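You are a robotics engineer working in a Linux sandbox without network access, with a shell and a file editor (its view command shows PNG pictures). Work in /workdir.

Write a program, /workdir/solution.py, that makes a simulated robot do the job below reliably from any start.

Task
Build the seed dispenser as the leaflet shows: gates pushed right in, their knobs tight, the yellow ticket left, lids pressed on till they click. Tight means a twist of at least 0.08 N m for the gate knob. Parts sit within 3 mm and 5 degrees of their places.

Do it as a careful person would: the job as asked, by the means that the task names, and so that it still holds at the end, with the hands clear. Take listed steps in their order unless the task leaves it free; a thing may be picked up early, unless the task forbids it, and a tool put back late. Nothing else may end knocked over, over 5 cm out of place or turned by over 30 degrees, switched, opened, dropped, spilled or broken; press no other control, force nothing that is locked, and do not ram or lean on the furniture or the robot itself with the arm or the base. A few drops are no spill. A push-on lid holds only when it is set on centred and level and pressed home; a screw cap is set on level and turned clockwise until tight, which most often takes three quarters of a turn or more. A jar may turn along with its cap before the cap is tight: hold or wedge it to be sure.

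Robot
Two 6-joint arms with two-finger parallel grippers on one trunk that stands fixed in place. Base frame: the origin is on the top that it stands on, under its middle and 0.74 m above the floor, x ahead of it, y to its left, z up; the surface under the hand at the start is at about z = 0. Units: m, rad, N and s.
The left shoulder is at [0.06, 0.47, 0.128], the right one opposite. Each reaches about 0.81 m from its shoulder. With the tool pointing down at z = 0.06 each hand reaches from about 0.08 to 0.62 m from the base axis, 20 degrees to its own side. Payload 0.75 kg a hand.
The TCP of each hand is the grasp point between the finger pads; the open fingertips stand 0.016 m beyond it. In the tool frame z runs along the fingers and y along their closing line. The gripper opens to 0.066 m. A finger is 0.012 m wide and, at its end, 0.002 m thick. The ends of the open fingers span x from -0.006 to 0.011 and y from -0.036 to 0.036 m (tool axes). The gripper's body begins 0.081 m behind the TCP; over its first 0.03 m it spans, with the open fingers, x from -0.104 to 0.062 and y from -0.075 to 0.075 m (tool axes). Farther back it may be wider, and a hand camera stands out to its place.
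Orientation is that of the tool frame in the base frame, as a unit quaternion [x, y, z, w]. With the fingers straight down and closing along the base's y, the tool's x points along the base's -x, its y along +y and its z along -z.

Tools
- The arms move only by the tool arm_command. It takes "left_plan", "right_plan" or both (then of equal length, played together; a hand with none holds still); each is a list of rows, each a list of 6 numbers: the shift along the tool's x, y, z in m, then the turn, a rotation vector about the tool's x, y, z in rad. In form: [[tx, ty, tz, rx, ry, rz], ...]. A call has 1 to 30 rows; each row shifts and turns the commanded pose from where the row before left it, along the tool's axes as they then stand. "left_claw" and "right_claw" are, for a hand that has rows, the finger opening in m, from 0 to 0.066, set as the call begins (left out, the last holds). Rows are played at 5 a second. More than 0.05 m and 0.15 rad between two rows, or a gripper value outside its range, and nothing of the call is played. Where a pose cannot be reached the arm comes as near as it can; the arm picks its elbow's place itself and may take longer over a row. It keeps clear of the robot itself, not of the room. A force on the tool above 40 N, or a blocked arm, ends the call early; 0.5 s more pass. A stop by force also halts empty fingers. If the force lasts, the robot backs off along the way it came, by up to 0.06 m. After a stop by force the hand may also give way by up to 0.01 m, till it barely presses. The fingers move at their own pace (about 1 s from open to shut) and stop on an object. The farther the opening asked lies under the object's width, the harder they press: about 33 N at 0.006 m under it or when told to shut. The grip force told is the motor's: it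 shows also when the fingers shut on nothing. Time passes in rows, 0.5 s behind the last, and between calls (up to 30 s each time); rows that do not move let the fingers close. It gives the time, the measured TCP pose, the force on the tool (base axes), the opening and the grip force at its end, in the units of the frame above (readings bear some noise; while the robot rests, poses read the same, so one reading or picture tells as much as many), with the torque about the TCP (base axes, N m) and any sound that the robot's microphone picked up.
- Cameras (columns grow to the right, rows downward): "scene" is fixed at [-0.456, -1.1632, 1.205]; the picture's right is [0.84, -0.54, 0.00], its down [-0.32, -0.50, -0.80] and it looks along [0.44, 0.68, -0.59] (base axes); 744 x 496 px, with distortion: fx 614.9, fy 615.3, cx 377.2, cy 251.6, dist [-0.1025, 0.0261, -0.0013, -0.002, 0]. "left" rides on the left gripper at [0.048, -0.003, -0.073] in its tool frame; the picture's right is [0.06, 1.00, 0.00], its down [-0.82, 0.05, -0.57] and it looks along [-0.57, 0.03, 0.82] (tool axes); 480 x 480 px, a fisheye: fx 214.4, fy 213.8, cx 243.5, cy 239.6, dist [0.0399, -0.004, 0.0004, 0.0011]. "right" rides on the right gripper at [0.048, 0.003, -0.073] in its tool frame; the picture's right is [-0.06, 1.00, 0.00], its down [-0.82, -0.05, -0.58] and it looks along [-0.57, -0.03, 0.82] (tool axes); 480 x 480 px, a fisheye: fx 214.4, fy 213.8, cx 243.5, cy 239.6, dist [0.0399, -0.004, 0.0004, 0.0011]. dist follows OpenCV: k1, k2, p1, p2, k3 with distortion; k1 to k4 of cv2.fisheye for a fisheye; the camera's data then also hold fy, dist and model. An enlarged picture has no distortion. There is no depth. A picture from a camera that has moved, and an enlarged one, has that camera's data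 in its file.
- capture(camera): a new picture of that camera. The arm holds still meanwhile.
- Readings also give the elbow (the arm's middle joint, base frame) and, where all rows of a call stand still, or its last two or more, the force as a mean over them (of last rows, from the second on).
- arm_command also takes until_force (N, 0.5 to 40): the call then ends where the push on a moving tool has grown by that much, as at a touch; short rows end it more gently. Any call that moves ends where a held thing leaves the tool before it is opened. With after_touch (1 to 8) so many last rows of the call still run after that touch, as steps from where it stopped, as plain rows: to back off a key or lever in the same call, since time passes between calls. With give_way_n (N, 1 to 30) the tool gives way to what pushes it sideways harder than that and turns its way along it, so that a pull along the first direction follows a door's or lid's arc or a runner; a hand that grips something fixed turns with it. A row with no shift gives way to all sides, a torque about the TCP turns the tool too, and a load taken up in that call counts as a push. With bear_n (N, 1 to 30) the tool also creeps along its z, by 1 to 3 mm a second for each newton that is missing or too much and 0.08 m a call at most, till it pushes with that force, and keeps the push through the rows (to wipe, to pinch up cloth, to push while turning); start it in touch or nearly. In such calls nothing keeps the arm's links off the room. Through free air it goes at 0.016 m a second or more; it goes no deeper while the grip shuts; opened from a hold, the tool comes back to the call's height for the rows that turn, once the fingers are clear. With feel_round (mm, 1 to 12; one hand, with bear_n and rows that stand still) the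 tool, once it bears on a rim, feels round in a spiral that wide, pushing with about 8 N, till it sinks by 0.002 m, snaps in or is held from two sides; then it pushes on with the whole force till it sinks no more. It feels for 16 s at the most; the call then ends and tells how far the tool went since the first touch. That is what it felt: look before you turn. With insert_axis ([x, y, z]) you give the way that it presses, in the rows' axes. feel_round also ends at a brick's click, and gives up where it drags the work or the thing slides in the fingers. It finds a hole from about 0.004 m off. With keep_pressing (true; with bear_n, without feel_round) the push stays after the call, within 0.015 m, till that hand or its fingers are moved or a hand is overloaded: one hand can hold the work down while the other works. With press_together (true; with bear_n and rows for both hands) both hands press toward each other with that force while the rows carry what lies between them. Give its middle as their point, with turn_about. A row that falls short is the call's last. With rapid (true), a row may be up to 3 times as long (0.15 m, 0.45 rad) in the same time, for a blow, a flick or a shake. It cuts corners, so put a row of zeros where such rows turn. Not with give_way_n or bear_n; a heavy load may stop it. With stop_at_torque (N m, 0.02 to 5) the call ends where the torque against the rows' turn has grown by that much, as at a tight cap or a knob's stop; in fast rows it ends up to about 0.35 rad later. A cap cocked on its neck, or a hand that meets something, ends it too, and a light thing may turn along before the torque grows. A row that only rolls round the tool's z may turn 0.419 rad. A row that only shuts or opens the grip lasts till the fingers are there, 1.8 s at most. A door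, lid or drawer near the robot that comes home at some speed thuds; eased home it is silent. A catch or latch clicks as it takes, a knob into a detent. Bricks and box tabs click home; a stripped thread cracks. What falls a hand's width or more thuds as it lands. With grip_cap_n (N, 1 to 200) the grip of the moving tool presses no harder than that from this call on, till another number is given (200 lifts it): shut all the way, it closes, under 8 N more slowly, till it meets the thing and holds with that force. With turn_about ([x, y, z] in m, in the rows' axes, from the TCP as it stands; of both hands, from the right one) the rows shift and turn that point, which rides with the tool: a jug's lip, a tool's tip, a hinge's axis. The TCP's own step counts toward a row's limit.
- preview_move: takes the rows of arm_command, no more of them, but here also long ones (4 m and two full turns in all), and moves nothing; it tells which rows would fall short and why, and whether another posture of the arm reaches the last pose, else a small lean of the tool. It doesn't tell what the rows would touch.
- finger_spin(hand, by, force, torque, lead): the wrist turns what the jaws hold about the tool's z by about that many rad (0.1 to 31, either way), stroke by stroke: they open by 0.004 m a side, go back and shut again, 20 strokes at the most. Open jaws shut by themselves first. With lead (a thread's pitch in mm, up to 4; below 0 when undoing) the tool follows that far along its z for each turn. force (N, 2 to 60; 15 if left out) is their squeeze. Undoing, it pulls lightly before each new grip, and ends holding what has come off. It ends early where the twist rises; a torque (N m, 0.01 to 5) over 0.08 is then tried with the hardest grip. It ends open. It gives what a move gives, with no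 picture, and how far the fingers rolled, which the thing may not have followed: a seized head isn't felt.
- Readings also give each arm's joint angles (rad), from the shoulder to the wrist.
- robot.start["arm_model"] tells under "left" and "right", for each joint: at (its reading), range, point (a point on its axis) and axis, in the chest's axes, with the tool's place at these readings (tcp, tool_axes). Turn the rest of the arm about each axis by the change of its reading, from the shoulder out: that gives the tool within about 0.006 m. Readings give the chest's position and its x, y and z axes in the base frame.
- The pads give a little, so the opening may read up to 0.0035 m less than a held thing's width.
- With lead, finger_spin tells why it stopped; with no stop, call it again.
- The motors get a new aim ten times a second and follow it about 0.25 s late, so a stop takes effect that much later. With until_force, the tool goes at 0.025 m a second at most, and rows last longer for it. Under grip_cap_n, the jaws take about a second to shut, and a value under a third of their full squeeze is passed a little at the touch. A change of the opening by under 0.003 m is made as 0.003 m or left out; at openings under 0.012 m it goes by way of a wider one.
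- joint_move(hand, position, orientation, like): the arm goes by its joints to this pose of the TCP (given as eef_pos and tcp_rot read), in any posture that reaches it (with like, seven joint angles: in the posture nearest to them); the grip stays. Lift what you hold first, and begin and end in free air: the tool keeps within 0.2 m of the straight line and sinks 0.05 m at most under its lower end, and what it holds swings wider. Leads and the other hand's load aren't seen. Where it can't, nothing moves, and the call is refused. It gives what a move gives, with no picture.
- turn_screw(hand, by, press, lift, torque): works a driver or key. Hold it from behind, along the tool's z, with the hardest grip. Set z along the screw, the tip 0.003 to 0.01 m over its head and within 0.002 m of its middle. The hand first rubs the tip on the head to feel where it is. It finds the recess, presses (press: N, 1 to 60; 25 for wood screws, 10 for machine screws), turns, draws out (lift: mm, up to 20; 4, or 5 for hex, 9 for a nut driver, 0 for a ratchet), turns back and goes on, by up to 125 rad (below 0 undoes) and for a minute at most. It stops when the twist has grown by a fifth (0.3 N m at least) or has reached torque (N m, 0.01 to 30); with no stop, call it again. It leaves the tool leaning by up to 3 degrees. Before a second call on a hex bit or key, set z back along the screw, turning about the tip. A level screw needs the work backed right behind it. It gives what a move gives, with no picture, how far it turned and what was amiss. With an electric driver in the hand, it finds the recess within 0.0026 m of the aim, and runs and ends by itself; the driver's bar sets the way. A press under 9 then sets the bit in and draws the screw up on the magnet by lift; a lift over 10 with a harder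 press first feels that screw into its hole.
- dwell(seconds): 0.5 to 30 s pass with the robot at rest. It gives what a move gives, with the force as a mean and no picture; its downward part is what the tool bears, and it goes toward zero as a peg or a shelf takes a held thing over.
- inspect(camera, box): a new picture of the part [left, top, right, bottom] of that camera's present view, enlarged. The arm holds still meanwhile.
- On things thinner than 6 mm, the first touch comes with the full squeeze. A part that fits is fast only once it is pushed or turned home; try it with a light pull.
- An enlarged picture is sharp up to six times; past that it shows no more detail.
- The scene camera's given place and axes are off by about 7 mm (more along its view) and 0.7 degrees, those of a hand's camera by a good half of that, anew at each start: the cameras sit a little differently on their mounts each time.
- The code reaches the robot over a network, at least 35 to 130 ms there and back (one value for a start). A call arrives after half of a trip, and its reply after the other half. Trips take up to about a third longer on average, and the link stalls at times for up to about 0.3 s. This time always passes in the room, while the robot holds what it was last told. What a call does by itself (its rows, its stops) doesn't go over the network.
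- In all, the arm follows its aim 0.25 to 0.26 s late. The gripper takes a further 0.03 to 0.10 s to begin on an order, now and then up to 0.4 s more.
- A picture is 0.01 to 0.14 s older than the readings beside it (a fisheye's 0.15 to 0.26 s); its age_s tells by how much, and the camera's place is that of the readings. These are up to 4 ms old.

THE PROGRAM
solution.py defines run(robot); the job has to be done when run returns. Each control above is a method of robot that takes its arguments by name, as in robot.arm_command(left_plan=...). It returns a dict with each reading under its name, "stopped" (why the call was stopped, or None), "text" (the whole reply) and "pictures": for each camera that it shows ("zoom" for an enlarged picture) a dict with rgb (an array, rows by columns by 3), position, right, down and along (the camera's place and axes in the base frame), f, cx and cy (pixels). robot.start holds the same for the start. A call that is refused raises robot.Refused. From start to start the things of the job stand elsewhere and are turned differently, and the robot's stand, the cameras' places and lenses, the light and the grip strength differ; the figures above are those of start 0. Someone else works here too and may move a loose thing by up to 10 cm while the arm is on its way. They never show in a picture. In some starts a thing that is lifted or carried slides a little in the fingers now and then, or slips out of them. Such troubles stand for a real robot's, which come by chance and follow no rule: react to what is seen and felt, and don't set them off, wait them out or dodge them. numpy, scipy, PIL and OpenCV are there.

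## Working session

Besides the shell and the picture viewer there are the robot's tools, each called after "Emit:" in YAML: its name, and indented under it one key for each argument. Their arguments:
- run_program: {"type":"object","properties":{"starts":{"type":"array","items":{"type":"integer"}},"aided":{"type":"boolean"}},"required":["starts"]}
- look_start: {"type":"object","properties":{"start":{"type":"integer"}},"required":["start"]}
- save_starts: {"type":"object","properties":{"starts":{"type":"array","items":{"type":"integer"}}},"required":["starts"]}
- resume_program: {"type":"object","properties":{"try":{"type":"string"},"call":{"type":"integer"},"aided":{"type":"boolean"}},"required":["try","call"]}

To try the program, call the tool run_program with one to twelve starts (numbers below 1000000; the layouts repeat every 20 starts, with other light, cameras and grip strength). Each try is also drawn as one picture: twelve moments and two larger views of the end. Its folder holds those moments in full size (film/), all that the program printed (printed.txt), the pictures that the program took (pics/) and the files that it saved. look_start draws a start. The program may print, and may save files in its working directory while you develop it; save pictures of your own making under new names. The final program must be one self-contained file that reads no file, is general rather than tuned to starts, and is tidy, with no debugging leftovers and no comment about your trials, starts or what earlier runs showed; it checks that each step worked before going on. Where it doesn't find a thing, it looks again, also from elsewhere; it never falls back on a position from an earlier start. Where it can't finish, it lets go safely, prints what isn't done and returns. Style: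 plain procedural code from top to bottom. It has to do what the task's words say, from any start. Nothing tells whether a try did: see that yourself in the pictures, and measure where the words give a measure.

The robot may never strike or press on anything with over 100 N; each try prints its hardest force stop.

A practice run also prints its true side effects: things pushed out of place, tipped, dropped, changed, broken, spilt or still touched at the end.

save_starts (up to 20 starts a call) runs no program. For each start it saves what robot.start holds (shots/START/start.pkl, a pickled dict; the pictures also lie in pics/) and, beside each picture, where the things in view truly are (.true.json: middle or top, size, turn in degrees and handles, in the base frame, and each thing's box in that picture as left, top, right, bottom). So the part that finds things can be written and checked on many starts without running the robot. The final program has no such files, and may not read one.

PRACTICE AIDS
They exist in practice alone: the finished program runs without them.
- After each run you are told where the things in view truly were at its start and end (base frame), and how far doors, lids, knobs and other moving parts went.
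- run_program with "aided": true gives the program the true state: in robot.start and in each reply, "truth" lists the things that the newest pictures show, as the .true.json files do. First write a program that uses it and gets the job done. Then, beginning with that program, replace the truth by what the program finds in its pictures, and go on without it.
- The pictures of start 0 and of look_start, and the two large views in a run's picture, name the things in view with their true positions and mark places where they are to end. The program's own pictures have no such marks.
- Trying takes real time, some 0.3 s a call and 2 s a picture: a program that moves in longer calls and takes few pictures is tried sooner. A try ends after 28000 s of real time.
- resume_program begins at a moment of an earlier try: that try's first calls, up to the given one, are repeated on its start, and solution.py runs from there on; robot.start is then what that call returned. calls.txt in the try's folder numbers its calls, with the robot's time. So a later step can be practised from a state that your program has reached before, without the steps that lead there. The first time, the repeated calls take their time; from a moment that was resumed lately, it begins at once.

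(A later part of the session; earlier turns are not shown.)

```bash
cd /workdir; cat src/k_fit.py src/h_stray.py
```

```text
# ---------------------------------------------------------------- fitting a held part into its seat

STIFFNESS, JOINT_STIFFNESS = 1000.0, np.array([150, 220, 320, 90, 110, 25])
THREAD, PITCH, TIGHT = 0.0068, 0.001, 0.2
# Where a gate is pushed (in its own frame), and with what (in the tool frame).
KNOB_FRONT, FINGERTIP = np.array([-48.6, 0, 26]) * MM, np.array([-1.5, 0, 16.3]) * MM


def play_of(name):
    """How far a mounted part may lie from the middle of its seat."""
    return spread((2.5, 0.4, 0.3), (0.3, 0.3, 0.8)) if kind_of(name) == "gate" else spread(0.4, 0.4)


def watch(hand, name, seat):
    """Takes the idle hand to where its camera shows a part go into its seat."""
    worker, model = other_hand(hand), MODELS[kind_of(name)]
    working = [reach_for(worker, tool_for(name, seat, d)) for d in (seat.depth + 0.005, 0.02)]
    busy = [body for q in working for body in hand_bodies(true_tool(worker, q), 0.066) + link_bodies(worker, q)]
    obstacles = obstacles_for(hand, extra=busy)
    T = short_of(seat, seat.depth)
    target = carry(T, middle_of(model) * [1, 1, 0.5])
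    choices = []
    for yaw in range(0, 121, 15):
        for tilt in (40, 55, 70, 85):
            for distance in (0.18, 0.24, 0.3):
                tool = pointing(*target, yaw_of(T) + (yaw if hand == "right" else -yaw), tilt) @ pose(-0.045, 0, 0.073 - distance)
                q = joints_to(hand, tool)
                if q is not None and q[2] > 0.6:
                    choices.append((abs(yaw - 50) / 150 + abs(tilt - 62) / 150 + distance, q, tool))
    usable = []
    for cost, q, tool in choices:
        if arm_clearance(hand, q, obstacles, 0.066) > 0.024:
            eye = carry(tool, state.value[hand + " camera"][:3, 3])
            cost -= shown_share(eye, model, T, thing_bodies([name]) + busy[:3])
            cost -= shown_share(eye, MODELS[kind_of(seat.holder)], where(seat.holder), thing_bodies([name, seat.holder]))
            usable.append((cost, q, tool))
    for _, q, tool in sorted(usable, key=lambda c: c[0])[:6]:
        if find_path(hand, q) is not None:
            return travel(hand, tool, claw=0.066)


def look_at_joint(name, seat):
    """Looks at a part and its seat with both cameras. Tells whether the part was seen."""
    built, near = ([thing for thing in with_contents(base) if not carried_by(thing, name)] for base in ("foot", seat.holder))
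    views = [photograph(hand, outline_of([name] + near)) for hand in HANDS if not state.parked[hand]]
    if not any([sense(view, body) for view in views for body in ([built] if seat.holder == "foot" else [built, near])]):
        raise Trouble("the dispenser is not where it was", "foot")
    return sense_together(views, name)


def look_at_held(name, seat):
    """The same, for a part that may have slid in the fingers."""
    loosen(name, about_pinch(name, SLIDING))
    return look_at_joint(name, seat)


def tip_of(name, seat):
    """The middle of the end of a held part that goes in first, in the tool frame."""
    return carry(state.value[name], np.where(seat.out < 0, MODELS[kind_of(name)]["high"], 0))


def line_up(hand, name, seat):
    """Brings a held part's tip to just before the mouth of its seat, by the pictures."""
    loosen("foot", NUDGED)
    if seat.holder != "foot":
        loosen(seat.holder, play_of(seat.holder))
    if not look_at_held(name, seat):
        raise Trouble("the %s doesn't show in the hand" % kind_of(name))
    if not can_mount(name, seat):
        raise Trouble("the %s has slid in the fingers" % kind_of(name))
    glide(hand, raised(tool_for(name, seat, seat.depth + 0.013), seat.steps[0, 1]), 0.006)
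    nudge(hand, raised(tool_for(name, seat, seat.depth + 0.009), seat.steps[0, 1]), tip_of(name, seat))
    look_at_joint(name, seat)


def advance(hand, name, seat, distance, high=0.0):
    """A short move to that far from the seat, but never back. Tells how far the tip stays behind, and aside."""
    distance, tip = min(distance, offset_from(name, seat)[0]), tip_of(name, seat)
    goal = raised(tool_for(name, seat, distance), high)
    nudge(hand, goal, tip)
    miss = (carry(where(hand), tip) - carry(goal, tip)) @ where(seat.holder)[:3, :3]
    return miss @ seat.out, np.linalg.norm(np.cross(miss, seat.out))


def press(hand, force):
    """Pushes down till the hand has fallen as far behind its command as that force takes."""
    start, sent = where(hand)[2, 3], 0.0
    for step in range(6):
        missing = force / STIFFNESS - sent + start - where(hand)[2, 3]
        if missing < 0.0008:
            break
        send(hand, [joints_for(hand, raised(tool_at(hand, state.aim[hand]), -missing))], 0.003, rest=1)
        sent += missing


def roll(hand, angle, step, **limit):
    """Turns the tool about its own axis, clockwise for a positive angle. Tells whether a limit stopped it."""
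    for part in np.diff(np.linspace(0, angle, 1 + int(np.ceil(abs(angle) / step / 30)))):
        count = int(np.ceil(abs(part) / step))
        note(state.robot.arm_command(**{hand + "_plan": [[0, 0, 0, 0, 0, part / count]] * count}, **limit))
        state.aim[hand] = state.aim[hand] + np.eye(6)[5] * MIRROR[hand] * part
        if state.reply["stopped"]:
            lose_aim(hand)
            if "torque" not in state.reply["stopped"]:
                raise Trouble("the %s arm was stopped: %s" % (hand, state.reply["stopped"]))
            return True
    return False


def room_to_roll(hand, way):
    """How far the wrist can still turn clockwise (way 1) or back (way -1)."""
    return way * 2.7 - MIRROR[hand][5] * state.aim[hand][5]


def feels_tight(hand):
    """Twists a little further, step by step, till the knob resists with well over the torque that is asked."""
    for step in range(10):
        roll(hand, 0.025, 0.025)
        if -np.dot(state.reply[hand + "_moment"], where(hand)[:3, 2]) > TIGHT:
            return True
    return False


def centre_on(hand, name):
    centred = where(hand).copy()
    centred[:3, 3] = (where(name) @ state.grip[hand].tool)[:3, 3]
    steer(hand, centred, within=1.2, tries=2)


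def screw_on(hand, name, seat):
    """Turns a knob that sits on its stud, stroke by stroke, till it is tight. The gate slides freely, so the hand keeps its place."""
    park(other_hand(hand))
    slot, height = seat_for("gate", seat.side), min(THREAD, offset_from(name, seat)[0])
    advance(hand, name, seat, height - 0.003)
    believe(seat.holder, slot.holder, slot.pose, play_of(seat.holder))
    for stroke in range(12):
        angle = room_to_roll(hand, 1)
        tight = roll(hand, angle, 0.3 if height > 0.003 else 0.1, stop_at_torque=0.1) and feels_tight(hand)
        height = 0 if tight else max(0, height - PITCH * angle / (2 * np.pi))
        believe(name, seat.holder, raised(seat.pose, height), spread(0.7, 0.8))
        if tight or stroke == 0:
            relax(hand)
        if tight:
            return centre_on(hand, name)
        set_claw(hand, 0.048)
        centre_on(hand, name)
        roll(hand, room_to_roll(hand, -1), 0.4)
        centre_on(hand, name)
        set_claw(hand, 0.0)
        if not fills_grip(hand, state.grip[hand]):
            raise Trouble("the knob has left the fingers")
    raise Trouble("the knob doesn't get tight")


def click_on(hand, name, seat):
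    """Presses a lid harder and harder till it clicks."""
    glide(hand, tool_for(name, seat, 0), 0.003)
    brace = -2.5 * jacobian(hand, state.q[hand])[2] / JOINT_STIFFNESS
    for step in range(16):
        clicked = state.clicked
        send(hand, [state.aim[hand] + brace], 0.003, rest=1)
        if clicked or state.reply[hand + "_force"][2] > 35:
            break
    relax(hand)
    if not state.clicked:
        raise Trouble("the lid doesn't click")


def lead_tip(hand, name, seat):
    """Leads a tip through the mouth of its seat. It makes sure of its aim just before, and gives up if it is held back."""
    held_back = 0.0
    for before, high in list(seat.steps) + [seat.steps[-1]]:
        for attempt in range(3 if 0 < before < 0.003 else 1):
            behind, aside = advance(hand, name, seat, seat.depth + before, high)
            if aside < 0.0009:
                break
        held_back = held_back + behind if behind > 0.001 else 0.0
        if held_back > 0.01 or before == seat.steps[-1, 0] and has_entered(name, seat):
            return


def lead_in(hand, name, seat):
    """Carries a held part to its seat and leads its tip in."""
    travel(hand, raised(tool_for(name, seat, seat.approach), seat.steps[0, 1]))
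    if seat.approach > seat.depth + 0.03:
        look_at_joint(name, seat)
        steer(hand, tool_for(name, seat, seat.approach - 0.005), within=2)
        glide(hand, tool_for(name, seat, seat.depth + 0.027), 0.008)
    watch(other_hand(hand), name, seat)
    for attempt in range(4):
        line_up(hand, name, seat)
        lead_tip(hand, name, seat)
        felt = has_entered(name, seat)
        if seat.kind == "gate" or not felt:
            relax(hand)
        look_at_held(name, seat)
        if has_entered(name, seat, 0.0015 * felt):
            return
        glide(hand, tool_for(name, seat, seat.depth + 0.02), 0.006, rest=2)
    raise Trouble("the %s won't go in" % seat.kind)


def slide_in(hand, name, seat):
    """Pushes a part along its seat in short steps. It is set straight first, and again wherever it jams."""
    def to_go():
        return offset_from(name, seat)[0] - seat.drop

    jammed = True
    for step in range(14):
        if to_go() < 0.004:
            return
        if jammed:
            nudge(hand, tool_for(name, seat, seat.drop + to_go() + (0.003 if step else -0.001)))
        before = to_go()
        glide(hand, pose(*-where(seat.holder)[:3, :3] @ seat.out * min(before, 0.009)) @ where(hand), 0.004)
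        jammed = to_go() > max(0.004, before - 0.003)
        if jammed:
            relax(hand)
            look_at_held(name, seat)
    raise Trouble("the %s jams" % seat.kind)


def sits_right(name, seat, spare=0.0):
    """Whether a part is in its seat, with none of its corners standing proud."""
    corners = corners_of(MODELS[kind_of(name)])
    proud = ((carry(inv(short_of(seat, 0)) @ where(name), corners) - corners) @ seat.out).max()
    limit = {"gate": 0.002, "pan": 0.0025, "grid": 0.004}.get(kind_of(name), 0.003)
    return proud < limit + spare and np.linalg.norm(offset_from(name, seat)[1]) < 0.003 + spare


def drive_home(hand, name, seat):
    """Takes a part that has entered its seat the rest of the way."""
    if seat.kind == "knob":
        return screw_on(hand, name, seat)
    if seat.kind == "lid":
        return click_on(hand, name, seat)
    slide_in(hand, name, seat)
    if seat.kind == "gate":
        steer(hand, tool_for(name, seat, -0.001), tip_of(name, seat), tries=2)
    else:
        glide(hand, tool_for(name, seat, seat.drop), 0.004)
        press(hand, seat.force)
    relax(hand)
    look_at_joint(name, seat)
    if not sits_right(name, seat, 0.0015 + 1.3 * seat.drop):
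        raise Trouble("the %s is stuck on its way in" % seat.kind)


def install(hand, name, seat):
    """Puts a held part into its seat, lets go of it, and looks whether it stays there."""
    if not has_entered(name, seat):
        lead_in(hand, name, seat)
    drive_home(hand, name, seat)
    believe(name, seat.holder, seat.pose, play_of(name))
    state.mounted[seat.kind, seat.side] = name
    withdraw(hand)
    if not (look_at_joint(name, seat) and sits_right(name, seat)) and seat.kind != "lid":
        del state.mounted[seat.kind, seat.side]
        raise Trouble("the %s is not in its place" % seat.kind)
    believe(name, seat.holder, seat.pose, play_of(name))


def push_gate(slot):
    """Looks whether a gate is still right in, and pushes at its knob with shut fingers until it is."""
    def tool(distance):
        return short_of(slot, distance) @ pointing(*KNOB_FRONT, -25, 30) @ pose(*-FINGERTIP)

    gate = state.mounted["gate", slot.side]
    park("right")
    travel("left", tool(0.035), claw=0.066)
    for attempt in range(4):
        believe(gate, slot.holder, slot.pose, play_of(gate))
        seen = look_at_joint(gate, slot)
        out = offset_from(gate, slot)[0] if seen else 0.01
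        if out < 0.001 + 0.0004 * attempt:
            return
        set_claw("left", 0.0)
        glide("left", tool(out + 0.007), 0.006)
        for distance in [*np.arange(out + 0.003, 0, -0.003), -0.001 - 0.0007 * attempt]:
            nudge("left", tool(distance), FINGERTIP)
        glide("left", tool(0.035), 0.004, rest=2)
        set_claw("left", 0.066)
    raise Trouble("the gate won't go right in")


# ---------------------------------------------------------------- finding what has fallen or been moved

ANYHOW, FALLEN = spread(20, 15), spread((4, 4, 6), (6, 6, 4))
KNOCKED = spread((3, 3, 0.01), (0.01, 0.01, 4))


def silhouette(view, bodies):
    """The pixels that some bodies cover."""
    mask = np.zeros(view["tone"].shape[:2], np.uint8)
    for model, T in bodies:
        for corners in model["solids"]:
            X = carry(inv(view["eye"]) @ T, corners)
            if (X[:, 2] > 0.01).mean() > 0.4:
                X[:, 2] = X[:, 2].clip(0.01)
                cv2.fillConvexPoly(mask, cv2.convexHull(project(view, X).clip(-3000, 3000).astype(np.int32)), 1)
    return mask > 0


def grown(mask, pixels):
    return cv2.dilate(mask.astype(np.uint8), cv2.getStructuringElement(cv2.MORPH_ELLIPSE, (2 * pixels + 1,) * 2)) > 0


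def table_in(view):
    """The pixels that show the part of the table that is worked on, if nothing is in the way."""
    v, u = np.indices(view["tone"].shape[:2])
    rays = np.dstack([u - view["cx"], v - view["cy"], np.full(u.shape, view["f"])]) @ view["eye"][:3, :3].T
    places = view["eye"][:2, 3] + rays[..., :2] * view["eye"][2, 3] / (-rays[..., 2:]).clip(1e-3)
    return (np.abs(places - [0.36, 0.05]) < [0.42, 0.6]).all(2)


def search_view(view, name):
    """Readies a picture for the search for a thing. It tells where bare table should show and where that has a strange
    colour instead. Edges count for less on bare table, and where known things account for them."""
    group = with_contents(name)
    anchor(view, group, 6)
    view = dict(placed(view), bodies=bodies_before(view, group), wooden=kind_of(name) in WOODEN)
    known, glaring = grown(silhouette(view, view["bodies"]), 4), view["rgb"][..., 0] > 251
    bare = table_in(view) & ~known & ~glaring
    warmth = cv2.GaussianBlur(np.log(view["rgb"].astype(np.float32) + 10) @ np.float32([1, 0, -1]), (0, 0), 1.2)
    wood = np.percentile(warmth[bare], 65) if bare.any() else 0.0
    strange = grown(~grown(~bare | (warmth > 0.45 * wood) & (warmth < wood + 0.6), 2), 2)
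    weight = np.where(view["wooden"] | glaring | grown(strange, 8), 1, np.where(known, 0.7, 0.3)).astype(np.float32)
    weight[silhouette(view, state.furniture)] *= 0.5
    for model, T in thing_bodies(group):
        for u, v in gather([view], model, T, in_the_way(view["eye"][:3, 3], model, T, view["bodies"]))[0]["uv"]:
            cv2.circle(weight, (round(u), round(v)), 3, 0.2, -1)
    blobs = cv2.connectedComponents(grown(strange, 3).astype(np.uint8))[1] * strange
    return dict(view, bare=bare, blobs=blobs, unexplained=weight, around=as_obstacles(thing_bodies(group) + state.furniture))


def covers_blobs(view, model, T):
    """How well a model's outline agrees with the blobs of strange colour that it touches, from 0 to 1."""
    outline = silhouette(view, [(model, T)])
    hit = outline & (view["blobs"] > 0)
    missed = np.isin(view["blobs"], np.unique(view["blobs"][hit])) & grown(outline, 25) & ~outline
    return (hit.sum() + 0.06 * outline.sum()) / ((outline & view["bare"]).sum() + missed.sum() + 0.1 * outline.sum() + 1)


def stray_fit(view, model, T, cov):
    """A fit whose merit also tells whether it suits the colours, and whether it neither floats nor sinks into anything."""
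    found = fit([view], model, T, cov, in_the_way(view["eye"][:3, 3], model, T, view["bodies"]))
    colour = 0 if view["wooden"] else covers_blobs(view, model, found["pose"]) - 0.8
    gap = abs(clearance([(model, found["pose"])], view["around"]))
    return dict(found, merit=merit_of(found, view, model) + 0.3 * colour - 12 * np.clip(gap - 0.003, 0, 0.02))


def stray_fits(view, name, around, reach, leaning):
    """Fits of a thing near a pose in each way that it may lie, also on other things. The best come first."""
    kind, model, kept = kind_of(name), body_of(with_contents(name)), []
    lies = [raised(T, height) for T in resting_poses(kind) for height in (0, 0.02)] + (leaning_poses(kind) if leaning else [])
    likely = sweep(view, model, [around @ T for T in lies], reach, 180 if kind in TOPPLED else 90, step_for(model))
    fits = [stray_fit(view, model, T, in_own_axes(T, FALLEN, middle_of(model))) for T in islice(likely, 24)]
    for found in sorted(fits, key=lambda found: -found["merit"]):
        if all(apart(model, found["pose"], other["pose"]) > 0.003 for other in kept):
            kept.append(found)
    return kept[:6]


def look_near(name, around, reach, attempt):
    """A picture of the table near a pose, by a hand that is free if there is one within reach."""
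    size, hand = radius_of(body_of(with_contents(name))), nearer_hand(around[:3, 3])
    hand = other_hand(hand) if held_in(hand) and abs(around[1, 3]) < 0.2 else hand
    park(other_hand(hand))
    view = look_over(around[:3, 3], reach + 0.8 * size, 2 * size, attempt, hand, 0.27)
    return view and search_view(view, name)


def look_from_aside(name, T, first):
    """One more picture of a thing that seems to lie at T, from well away from where the first was taken."""
    hand, model = first["hand"], body_of(with_contents(name))

    def worth(tool):
        eye = carry(tool, state.value[hand + " camera"][:3, 3])
        shown = shown_share(eye, model, T, thing_bodies(with_contents(name)) + state.furniture)
        return shown + min(0.4, 3 * np.linalg.norm(eye - first["eye"][:3, 3]))

    travel(hand, max(viewpoints(hand, carry(T, middle_of(model)), 0.1 + 2 * radius_of(model), 35) + [where(hand)], key=worth))
    return search_view(photograph(hand, carry(T, corners_of(model)), 0.2), name)


def examine(name, around, attempt):
    """Looks closely from two sides at a place where a thing may lie. Tells whether it is there."""
    def on_both(T, views):
        fits = [stray_fit(view, model, T, spread(2.5, 2)) for view in views]
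        return {"pose": fits[-1]["pose"], "merit": np.mean([found["merit"] for found in fits])}

    kind, model = kind_of(name), body_of(with_contents(name))
    first = look_near(name, around, 0.03, attempt)
    fits = stray_fits(first, name, around, 0.04, True) if first else []
    if not fits or fits[0]["merit"] < LIKENESS[kind] - 0.25:
        return False
    views = [first, look_from_aside(name, fits[0]["pose"], first)]
    fits += stray_fits(views[1], name, around, 0.04, True)
    best = max((on_both(found["pose"], views) for found in fits), key=lambda found: found["merit"])
    best = max([best] + [on_both(best["pose"] @ pose(yaw=yaw), views) for yaw in LOOKALIKES.get(kind, ())], key=lambda found: found["merit"])
    if best["merit"] < LIKENESS[kind] - 0.13:
        return False
    T = best["pose"]
    flat = T[2, 2] > np.cos(4 * DEG) and abs(T[2, 3]) < 0.004
    believe(name, None, level(T) if flat else T, spread((3, 3, 0.2), (0.1, 0.1, 3)) if flat else spread(2, 2))
    sense(views[1], with_contents(name), spread(0.5, 0.5))
    return True


def find_again(name):
    """Searches outward for a thing from where it was last, and makes sure of it from close by."""
    middle, tried = middle_of(body_of(with_contents(name))), []
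    start = level(where(name) @ pose(*middle))
    for other in state.things:
        if state.parent[other] is None and other != "foot" and np.linalg.norm((where(other) - start)[:2, 3]) < 0.15:
            loosen(other, in_own_axes(where(other), KNOCKED, (0, 0, 0)))
    for attempt, around in enumerate(outward_from(start)):
        view = look_near(name, around, 0.12, attempt if attempt < 2 else 0)
        for found in stray_fits(view, name, around, 0.12, False) if view else ():
            at = carry(found["pose"], middle)[:2]
            if found["merit"] > 0.35 * LIKENESS[kind_of(name)] and all(np.linalg.norm(at - other) > 0.03 for other in tried):
                tried.append(at)
                believe(name, None, found["pose"], ANYHOW)
                if examine(name, pose(*at, 0, yaw_of(start)), attempt % 2):
                    return
        if attempt == 0:
            tried.clear()
    believe(name, None, start @ pose(*-middle * [1, 1, 0]), ANYHOW)
    raise Trouble("can't find the " + kind_of(name))
```

```bash
cd /workdir; cat src/a_geom.py src/b_parts.py; cat dev/lg.sh dev/go.sh dev/build.sh; cat dev/drop.py dev/main.py
```

```text
from functools import cache
from itertools import islice, product
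from types import SimpleNamespace

import cv2
import numpy as np
from scipy.spatial import ConvexHull
from scipy.spatial.transform import Rotation

MM = 0.001
DEG = np.pi / 180


# ---------------------------------------------------------------- poses

def turn(vector):
    return cv2.Rodrigues(np.array(vector, float))[0]


def pose(x=0.0, y=0.0, z=0.0, yaw=0.0, pitch=0.0, roll=0.0):
    """A 4x4 pose from a place in m and angles in degrees."""
    T = np.eye(4)
    T[:3, :3] = turn([0, 0, yaw * DEG]) @ turn([0, pitch * DEG, 0]) @ turn([roll * DEG, 0, 0])
    T[:3, 3] = x, y, z
    return T


def inv(T):
    U = np.eye(4)
    U[:3, :3] = T[:3, :3].T
    U[:3, 3] = -T[:3, :3].T @ T[:3, 3]
    return U


def carry(T, points):
    return np.asarray(points) @ T[:3, :3].T + T[:3, 3]


def twist(d):
    """The pose made of the shift d[:3] and the rotation vector d[3:]."""
    T = np.eye(4)
    T[:3, :3] = turn(d[3:])
    T[:3, 3] = d[:3]
    return T


def untwist(T):
    sine = 0.5 * np.array([T[2, 1] - T[1, 2], T[0, 2] - T[2, 0], T[1, 0] - T[0, 1]])
    angle = np.arctan2(np.linalg.norm(sine), 0.5 * (np.trace(T[:3, :3]) - 1))
    vector = sine / np.sinc(angle / np.pi) if angle < 3 else Rotation.from_matrix(T[:3, :3]).as_rotvec()
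    return np.concatenate([T[:3, 3], vector])


def skew(v):
    return np.array([[0, -v[2], v[1]], [v[2], 0, -v[0]], [-v[1], v[0], 0]])


def adjoint(T):
    """Takes a small motion in the frame T to the same motion in T's parent frame."""
    A = np.zeros((6, 6))
    A[:3, :3] = A[3:, 3:] = T[:3, :3]
    A[:3, 3:] = skew(T[:3, 3]) @ T[:3, :3]
    return A


def spread(shift, angle):
    """A pose covariance from standard deviations in mm and degrees."""
    return np.diag(np.r_[np.ones(3) * shift * MM, np.ones(3) * angle * DEG] ** 2)


def in_own_axes(T, cov, point):
    """A covariance about a point of the pose T and along the base's axes, told about and along T itself."""
    A = adjoint(inv(T) @ pose(*carry(T, point)))
    return A @ cov @ A.T


def stands(T):
    return T[2, 2] > 0.97


def yaw_of(T):
    return np.degrees(np.arctan2(T[1, 0], T[0, 0]))


# ---------------------------------------------------------------- solid models

def box(x0, x1, y0, y1, z0, z1):
    return [(x, y, z) for x in (x0, x1) for y in (y0, y1) for z in (z0, z1)]


def slab(x, y, dx, dy, z0, z1):
    return box(x - dx / 2, x + dx / 2, y - dy / 2, y + dy / 2, z0, z1)


def prism(outline, z0, z1):
    return [(x, y, z) for x, y in outline for z in (z0, z1)]


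def frame(x, y, dx, dy, hx, hy, z0, z1, bevel=0.0):
    """Four walls, dx by dy outside, round a hole of hx by hy whose upper edge may be bevelled."""
    def section(outer, inner):
        top = [(inner / 2, z1 - bevel), (inner / 2 + bevel, z1)] if bevel else [(inner / 2, z1)]
        return [(inner / 2, z0), (outer / 2, z0), (outer / 2, z1)] + top
    return [[(x + s * a, y + b, z) for a, z in section(dx, hx) for b in (-dy / 2, dy / 2)] for s in (-1, 1)] + \
           [[(x + b, y + s * a, z) for a, z in section(dy, hy) for b in (-dx / 2, dx / 2)] for s in (-1, 1)]


def faces_of(corners):
    planes = []
    for plane in ConvexHull(corners).equations:
        if not any(np.allclose(plane, other, atol=1e-6) for other in planes):
            planes.append(plane)
    return np.array(planes)


def stack_planes(solids):
    planes = [faces_of(corners) for corners in solids]
    most = max(len(p) for p in planes)
    return np.array([np.vstack([p] + [p[:1]] * (most - len(p))) for p in planes])


def build_model(solids, milky=(), spacing=2.0):
    """Points along the creases of a union of convex solids, given by their corners in mm."""
    every = [np.array(s, float) * MM for s in list(solids) + list(milky)]
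    planes = stack_planes(every)
    points, tangents = [], []
    for corners in every:
        faces = faces_of(corners)
        on = np.abs(corners @ faces[:, :3].T + faces[:, 3]) < 1e-7
        for i in range(len(corners)):
            for j in range(i):
                if (on[i] & on[j]).sum() < 2:
                    continue
                way = corners[j] - corners[i]
                length = np.linalg.norm(way)
                count = int(round(length / (spacing * MM)))
                for t in (np.arange(count) + 0.5) / max(count, 1):
                    points.append(corners[i] + t * way)
                    tangents.append(way / length)
    points, tangents = np.array(points), np.array(tangents)
    u = np.cross(tangents, np.eye(3)[np.abs(tangents).argmin(1)])
    u /= np.linalg.norm(u, axis=1, keepdims=True)
    v = np.cross(tangents, u)
    filled = np.zeros(len(points), int)
    for a in (np.arange(24) + 0.5) * np.pi / 12:
        probe = points + 0.1 * MM * (np.cos(a) * u + np.sin(a) * v)
        filled += ((planes[:, :, :3] @ probe.T + planes[:, :, 3:]).max(1) < 0).any(0)
    keep = np.flatnonzero((filled != 12) & (filled < 24))
    cells = np.c_[np.round(points[keep] / (0.5 * MM)), np.round(np.abs(tangents[keep]))]
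    keep = keep[np.sort(np.unique(cells, axis=0, return_index=True)[1])]
    corners = np.vstack(every)
    return {"points": points[keep], "tangents": tangents[keep], "solids": every, "planes": planes,
            "opaque": planes[:len(solids)], "milky": planes[len(solids):], "low": corners.min(0), "high": corners.max(0)}


def hidden(points, eye, planes):
    """Which points a set of convex solids hides from the eye."""
    if not len(planes) or not len(points):
        return np.zeros(len(points), bool)
    a = (planes[:, :, :3] @ points.T + planes[:, :, 3:] + 0.05 * MM).astype(np.float32)
    b = (planes[:, :, :3] @ eye + planes[:, :, 3]).astype(np.float32)[:, :, None]
    closing = a - b
    t = a / np.where(np.abs(closing) < 1e-9, -1e-9, closing)
    enter = np.where(closing > 1e-9, t, 0).max(1).clip(0)
    leave = np.where(closing > 1e-9, 1, t).min(1).clip(None, 1)
    return (enter < leave).any(0)


def merge(placed):
    """One model made of several (model, pose) pairs."""
    def stacked(key):
        most = max(m[key].shape[1] for m, T in placed)
        return np.vstack([np.concatenate([m[key]] + [m[key][:, :1]] * (most - m[key].shape[1]), 1) @ inv(T) for m, T in placed])

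    points = np.vstack([carry(T, m["points"]) for m, T in placed])
    return {"points": points, "tangents": np.vstack([m["tangents"] @ T[:3, :3].T for m, T in placed]),
            "solids": [carry(T, corners) for m, T in placed for corners in m["solids"]],
            "opaque": stacked("opaque"), "milky": stacked("milky"), "low": points.min(0), "high": points.max(0)}


def corners_of(model):
    return np.array(box(*np.c_[model["low"], model["high"]].ravel()))


def middle_of(model):
    return (model["low"] + model["high"]) / 2


def radius_of(model):
    return np.linalg.norm(model["high"] - model["low"]) / 2


def apart(model, T, U):
    """How far a model's points lie from each other in two poses."""
    return np.sqrt(np.mean(np.sum((carry(T, model["points"]) - carry(U, model["points"])) ** 2, 1)))


# ---------------------------------------------------------------- the parts (mm; x away from the front, y left, z up)

def ring(x, radius, count):
    return [(x + radius * np.cos(a), radius * np.sin(a)) for a in np.arange(count) * 2 * np.pi / count]


SIDES = (1, -1)
SHAPES = {
    "foot": [slab(0, 0, 139, 199, 0, 12)] + frame(0, 0, 107, 148, 102, 142, 12, 17)
    + [wall for s in SIDES for wall in frame(0, s * 84, 98.8, 20.8, 90.8, 12.8, 12, 36, 1)],
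    "panel": [slab(0, 0, 90, 12, 1, 111) + slab(0, 0, 88, 10, 0, 112)],
    "pan": [slab(0, 0, 100, 140, 0, 4)] + frame(0, 0, 100, 140, 95.6, 135.6, 0, 18),
    "grid": frame(0, 0, 93, 133, 85.5, 126, 0, 13) + [slab(0, k * 21.2, 93, 4, 0, 13) for k in range(-2, 3)],
    "bracket": [box(-49, 49, -26.3, 26.3, 15.5, 30), box(41, 45, -59, 59, 30, 48)]
    + [solid for s in SIDES for solid in (box(s * 18.8, s * 49, -94, 94, 15.5, 30), box(-49, 49, s * 63.7, s * 94, 15.5, 30),
                                          box(-49, 49, s * 74.6, s * 94, 0, 30))],
    "spout": frame(0, 0, 36, 36, 28, 28, 0, 36) + frame(0, 0, 56, 56, 28, 28, 36, 39.6)
    + frame(0, 0, 56, 56, 28, 28, 45.2, 49) + frame(0, 0, 49, 49, 41, 41, 49, 64, 1)
    + [box(-38, -28, -28, 28, 36, 39.6), box(22, 28, -28, 28, 39.6, 45.2)]
    + [prism([(-38, s * 28), (-38, s * 23), (-34, s * 20.5), (28, s * 20.5), (28, s * 28)], 39.6, 45.2) for s in SIDES],
    "gate": [prism([(x, s * y) for x, y in ((-49, 12), (-39, 20), (46, 20), (49, 17)) for s in SIDES], 0, 3.8),
             slab(-36, 0, 15.7, 15.7, 3.8, 17), prism(ring(-36, 3, 6), 17, 27)],
    "knob": [[(x, y, z) for radius, z in ((13, 0), (12.1, 19)) for x, y in ring(0, radius, 12)]],
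    "hopper": frame(-42.6, 0, 9.8, 50, 3.8, 43.8, 88.5, 104, 0.8) + [slab(-42.6, 0, 9.8, 50, 88.5, 90.5)]
    + [[(-22 + k * x, s * y, z) for x, z in ((1.9, 40), (4.9, 40), (4.9, 107), (3.9, 107), (1.9, 105)) for y in (22, 26)]
       for k in SIDES for s in SIDES],
    "pane": [slab(0, 0, 3, 51, 0, 62)],
    "ticket": [slab(0, 0, 3, 43, 0, 45)],
    "lid": [slab(0, 0, 68.5, 50.5, 0, 6.5), slab(0, 0, 75.6, 57.6, 6.5, 8.9), slab(0, 0, 30.3, 6.9, 8.9, 23)],
    "block": [slab(0, 0, 112, 80, 0, 23.6)],
    "rack": [slab(0, 0, 151, 65, 0, 15.7)],
}
SEE_THROUGH = {"hopper": frame(0, 0, 76, 58, 70, 52, 40, 115) + frame(0, 0, 40, 40, 34, 34, 0, 15.7)
               + [slab(0, 0, 40, 40, 15.7, 15.7)[::2] + slab(0, 0, 76, 58, 40, 40)[::2]]}
MODELS = {kind: build_model(solids, SEE_THROUGH.get(kind, ())) for kind, solids in SHAPES.items()}
# Only the knob's rims show as edges, not its flutes.
MODELS["knob"] = build_model(SHAPES["knob"], spacing=1.0)
RIMS = np.abs(MODELS["knob"]["tangents"][:, 2]) < 0.5
MODELS["knob"].update({key: MODELS["knob"][key][RIMS] for key in ("points", "tangents")})

# What stands in the two holders at the start.
CONTENTS = {
    "block": [("panel 1", pose(0, 0.024, 0.006)), ("panel 2", pose(0, -0.024, 0.006))],
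    "rack": [(name, pose(x, 0, 0.006)) for name, x in
             (("ticket 1", -0.06), ("ticket 2", -0.02), ("pane 1", 0.02), ("pane 2", 0.06))],
}

# How a part that has toppled may lie (pitch and roll).
TOPPLED = {"hopper": [(0, 90), (0, -90), (90, 0), (-79, 0), (180, 0)], "knob": [(90, 0)], "pane": [(90, 0)], "ticket": [(90, 0)],
           "spout": [(0, 74), (0, -74), (0, 90), (0, -90), (74, 0), (90, 0), (-60, 0), (180, 0)], "panel": [(0, 90), (90, 0)]}
# The turns after which a part looks much as before, though it isn't the same.
LOOKALIKES = {"spout": (90, 180, 270), "hopper": (180,), "gate": (180,), "bracket": (180,)}
# What has the table's colour.
WOODEN = ("panel", "block", "rack")

# The hand in the tool frame. A finger's y counts outward from its tip's face.
FINGER_LINES = [((8.95, 0, 16), (-1.14, 0, 16)), ((-1.14, 0, 16), (-19.08, 5.02, -36)),
                ((9, 1.38, 16), (14.22, 13.14, -10)), ((8.95, 0, 16), (15.97, 3.88, -20)),
                ((2.8, 1.76, -1.69), (6.25, 3.75, -20)), ((2.8, 1.76, -1.69), (-7.07, 4.57, -30))]
FINGER = [[(x, y, 16.3) for x in (-1.5, 9.3) for y in (0, 1.6)] + [(x, y, -45) for x in (-23, 25) for y in (5.5, 27)],
          box(-24, 28, 6, 28, -81, -45)]
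PINCH = pose(-0.004, 0, -0.011)
FINGERS = {s: build_model([np.multiply(solid, (1, s, 1)) for solid in FINGER], spacing=3.5) for s in SIDES}
PALM = build_model([box(-23, 23, -75, 75, -118, -81), box(20, 62, -10, 10, -106, -82), box(-108, -20, -24, 24, -152, -105),
                    box(-30, 30, -36, 36, -230, -118)], spacing=9)
ARM_LINK = build_model([box(-34, 34, -34, 34, 20, 330)], spacing=20)
LEAFLET_STAND = build_model([[(x, y, z) for x, z in ((0, 0), (148, 257), (296, 0)) for y in (-210, 210)]], spacing=6)
POLE = build_model([prism(ring(-4, 52, 12), 0, 45), slab(-4, 0, 72, 72, 45, 105), prism(ring(-4, 34, 6), 105, 1000)], spacing=40)
ARM_FOOT = build_model([prism(ring(0, 100, 10), 0, 60)], spacing=30)
PATCH = build_model([prism(ring(0, 150, 8), -2, 0)], spacing=30)


def kind_of(name):
    return name.split()[0]


def on_table(model, attitude):
    """The pose in which a model that is turned like this touches the table with its middle over the origin."""
    T = attitude @ pose(*-middle_of(model))
    return pose(0, 0, -carry(T, model["points"])[:, 2].min()) @ T


def resting_poses(kind):
    """The poses in which a part may lie on the bare table, the upright one first."""
    return [on_table(MODELS[kind], pose(pitch=pitch, roll=roll)) for pitch, roll in [(0, 0)] + TOPPLED.get(kind, [])]


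def leaning_poses(kind):
    """Poses in which a part may lean on something, some 25 degrees apart."""
    slopes = [(pitch, around) for pitch in range(22, 170, 23) for around in np.linspace(0, 360, round(14 * np.sin(pitch * DEG)), False)]
    return [on_table(MODELS[kind], pose(pitch=pitch) @ pose(yaw=around)) for pitch, around in slopes if kind in TOPPLED or pitch < 50]


def finger_creases(opening):
    """The creases of both fingers that the hand's own camera sees."""
    lines = np.array([np.add(line, (0, opening / MM / 2, 0)) * (1, s, 1) for line in FINGER_LINES for s in SIDES]) * MM
    way = lines[:, 1] - lines[:, 0]
    points = (lines[:, :1] + np.linspace(0.06, 0.97, 20)[:, None] * way[:, None]).reshape(-1, 3)
    return {"points": points, "tangents": np.repeat(way / np.linalg.norm(way, axis=1, keepdims=True), 20, 0),
            "opaque": (), "milky": (), "low": points.min(0), "high": points.max(0)}


#!/bin/bash
# lg.sh RUN FROM TO
grep -v "stops so far" /workdir/runs/$1/log.txt | awk -F'[][ ]' -v a=$2 -v b=$3 '$2>=a && $2<=b' | cut -c1-${4:-200}
#!/bin/bash
# go.sh RUN CALL LAST : dev build that resumes from a checkpoint
if [ "$1" = "-" ]; then ck=None; else ck="'$(ls -d /workdir/runs/$1*|head -1)/ck/$2.pkl'"; fi
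echo "def run(robot): steps(robot,$ck,${3:-99})" > /workdir/dev/main.py
/workdir/dev/build.sh z_dev.py main.py; python -m py_compile /workdir/solution.py
#!/bin/bash
# build.sh [dev files...]
cd /workdir/src; cat [a-y]_*.py $(for f in "$@"; do echo /workdir/dev/$f; done) > /workdir/solution.py

DEV.dropped=set();DEV.armed=None;DEV.rng=None
def rng():
    if DEV.rng is None: DEV.rng=np.random.default_rng(int(abs(where('foot')[0,3])*1e6))
    return DEV.rng
def _arm(r,hand,name,*a):
    DEV.armed=None
    if name not in DEV.dropped and rng().random()<DROP.get(kind_of(name),0): DEV.armed=(hand,name)
wrap('take',None,_arm)
_send1=send
def send(hand,path,step=0.025,rest=0,claw=None):
    if DEV.armed and DEV.armed[0]==hand and step==0.035:
        name=DEV.armed[1];DEV.armed=None
        k=int(rng().integers(3,8))
        if len(path)>k+1 and state.parent[name]==hand:
            DEV.dropped.add(name)
            _send1(hand,path[:k],step);_send1(hand,path[k:k+2],step,2,min(.066,opening_of(hand)+.01))
            log('DROPPED',name,'from',show(where(name)).round(),'opening',opening_of(hand))
            glide(hand,backed(where(hand),.03));set_claw(hand,0.0)
            raise Trouble('forced drop of '+name)
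    return _send1(hand,path,step,rest,claw)
NAMES={'foot':'dispenser foot','bracket':'bin bracket','pan':'spill pan','grid':'spill grid','panel':'side panel','spout':'spout housing','gate':'slide gate','hopper':'seed hopper','pane':'hopper pane','ticket':'ticket'}
def truth_of(n):
    t=state.robot.capture(camera='scene').get('truth',[]);c=carry(where(n),middle_of(MODELS[kind_of(n)]))
    return c,sorted([x for x in t if 'centre' in x and x['name'].endswith(NAMES.get(kind_of(n),'?'))],key=lambda x:np.linalg.norm(np.array(x['centre'])-c))
def _truth(r,n):
    c,t=truth_of(n)
    log('TRUTH',n,(c*1e3).round(),'tilt %d'%np.degrees(np.arccos(where(n)[2,2].clip(-1,1))),'yaw %d'%(yaw_of(where(n))-90),[{k:v for k,v in x.items() if k in('centre','yaw','tilt')} for x in t[:1]])
wrap('find_again',None,_truth)
def _pull(r,h,n,s):
    d=rng().uniform(0,.008);log('PULL %.1f'%(d*1e3));glide(h,pose(-d)@where(h),.003,rest=1);relax(h);state.value[s.holder]=pose(-d/2)@state.value[s.holder]
wrap('screw_on',None,_pull)
def _gt(s):
    g=state.mounted['gate',s.side];a,b=truth_of(g)[1],truth_of(s.holder)[1]
    if a and b: log('GATE TRUTH out %.1f'%(1e3*(np.subtract(b[0]['centre'],a[0]['centre'])@where(s.holder)[:3,0])-22))
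_pg=push_gate
def push_gate(s):
    if s.side==1 and ('lid',1) not in state.mounted: return
    _gt(s);_pg(s);_gt(s)
DROP=dict(pan=.3,grid=.3,bracket=.4,spout=.55,gate=.3,knob=.15,hopper=.35,lid=.15)
def run(robot): steps(robot,None,[s for s in LEAFLET if s not in (('pane',-1),('pane',1),('ticket',-1))])
```

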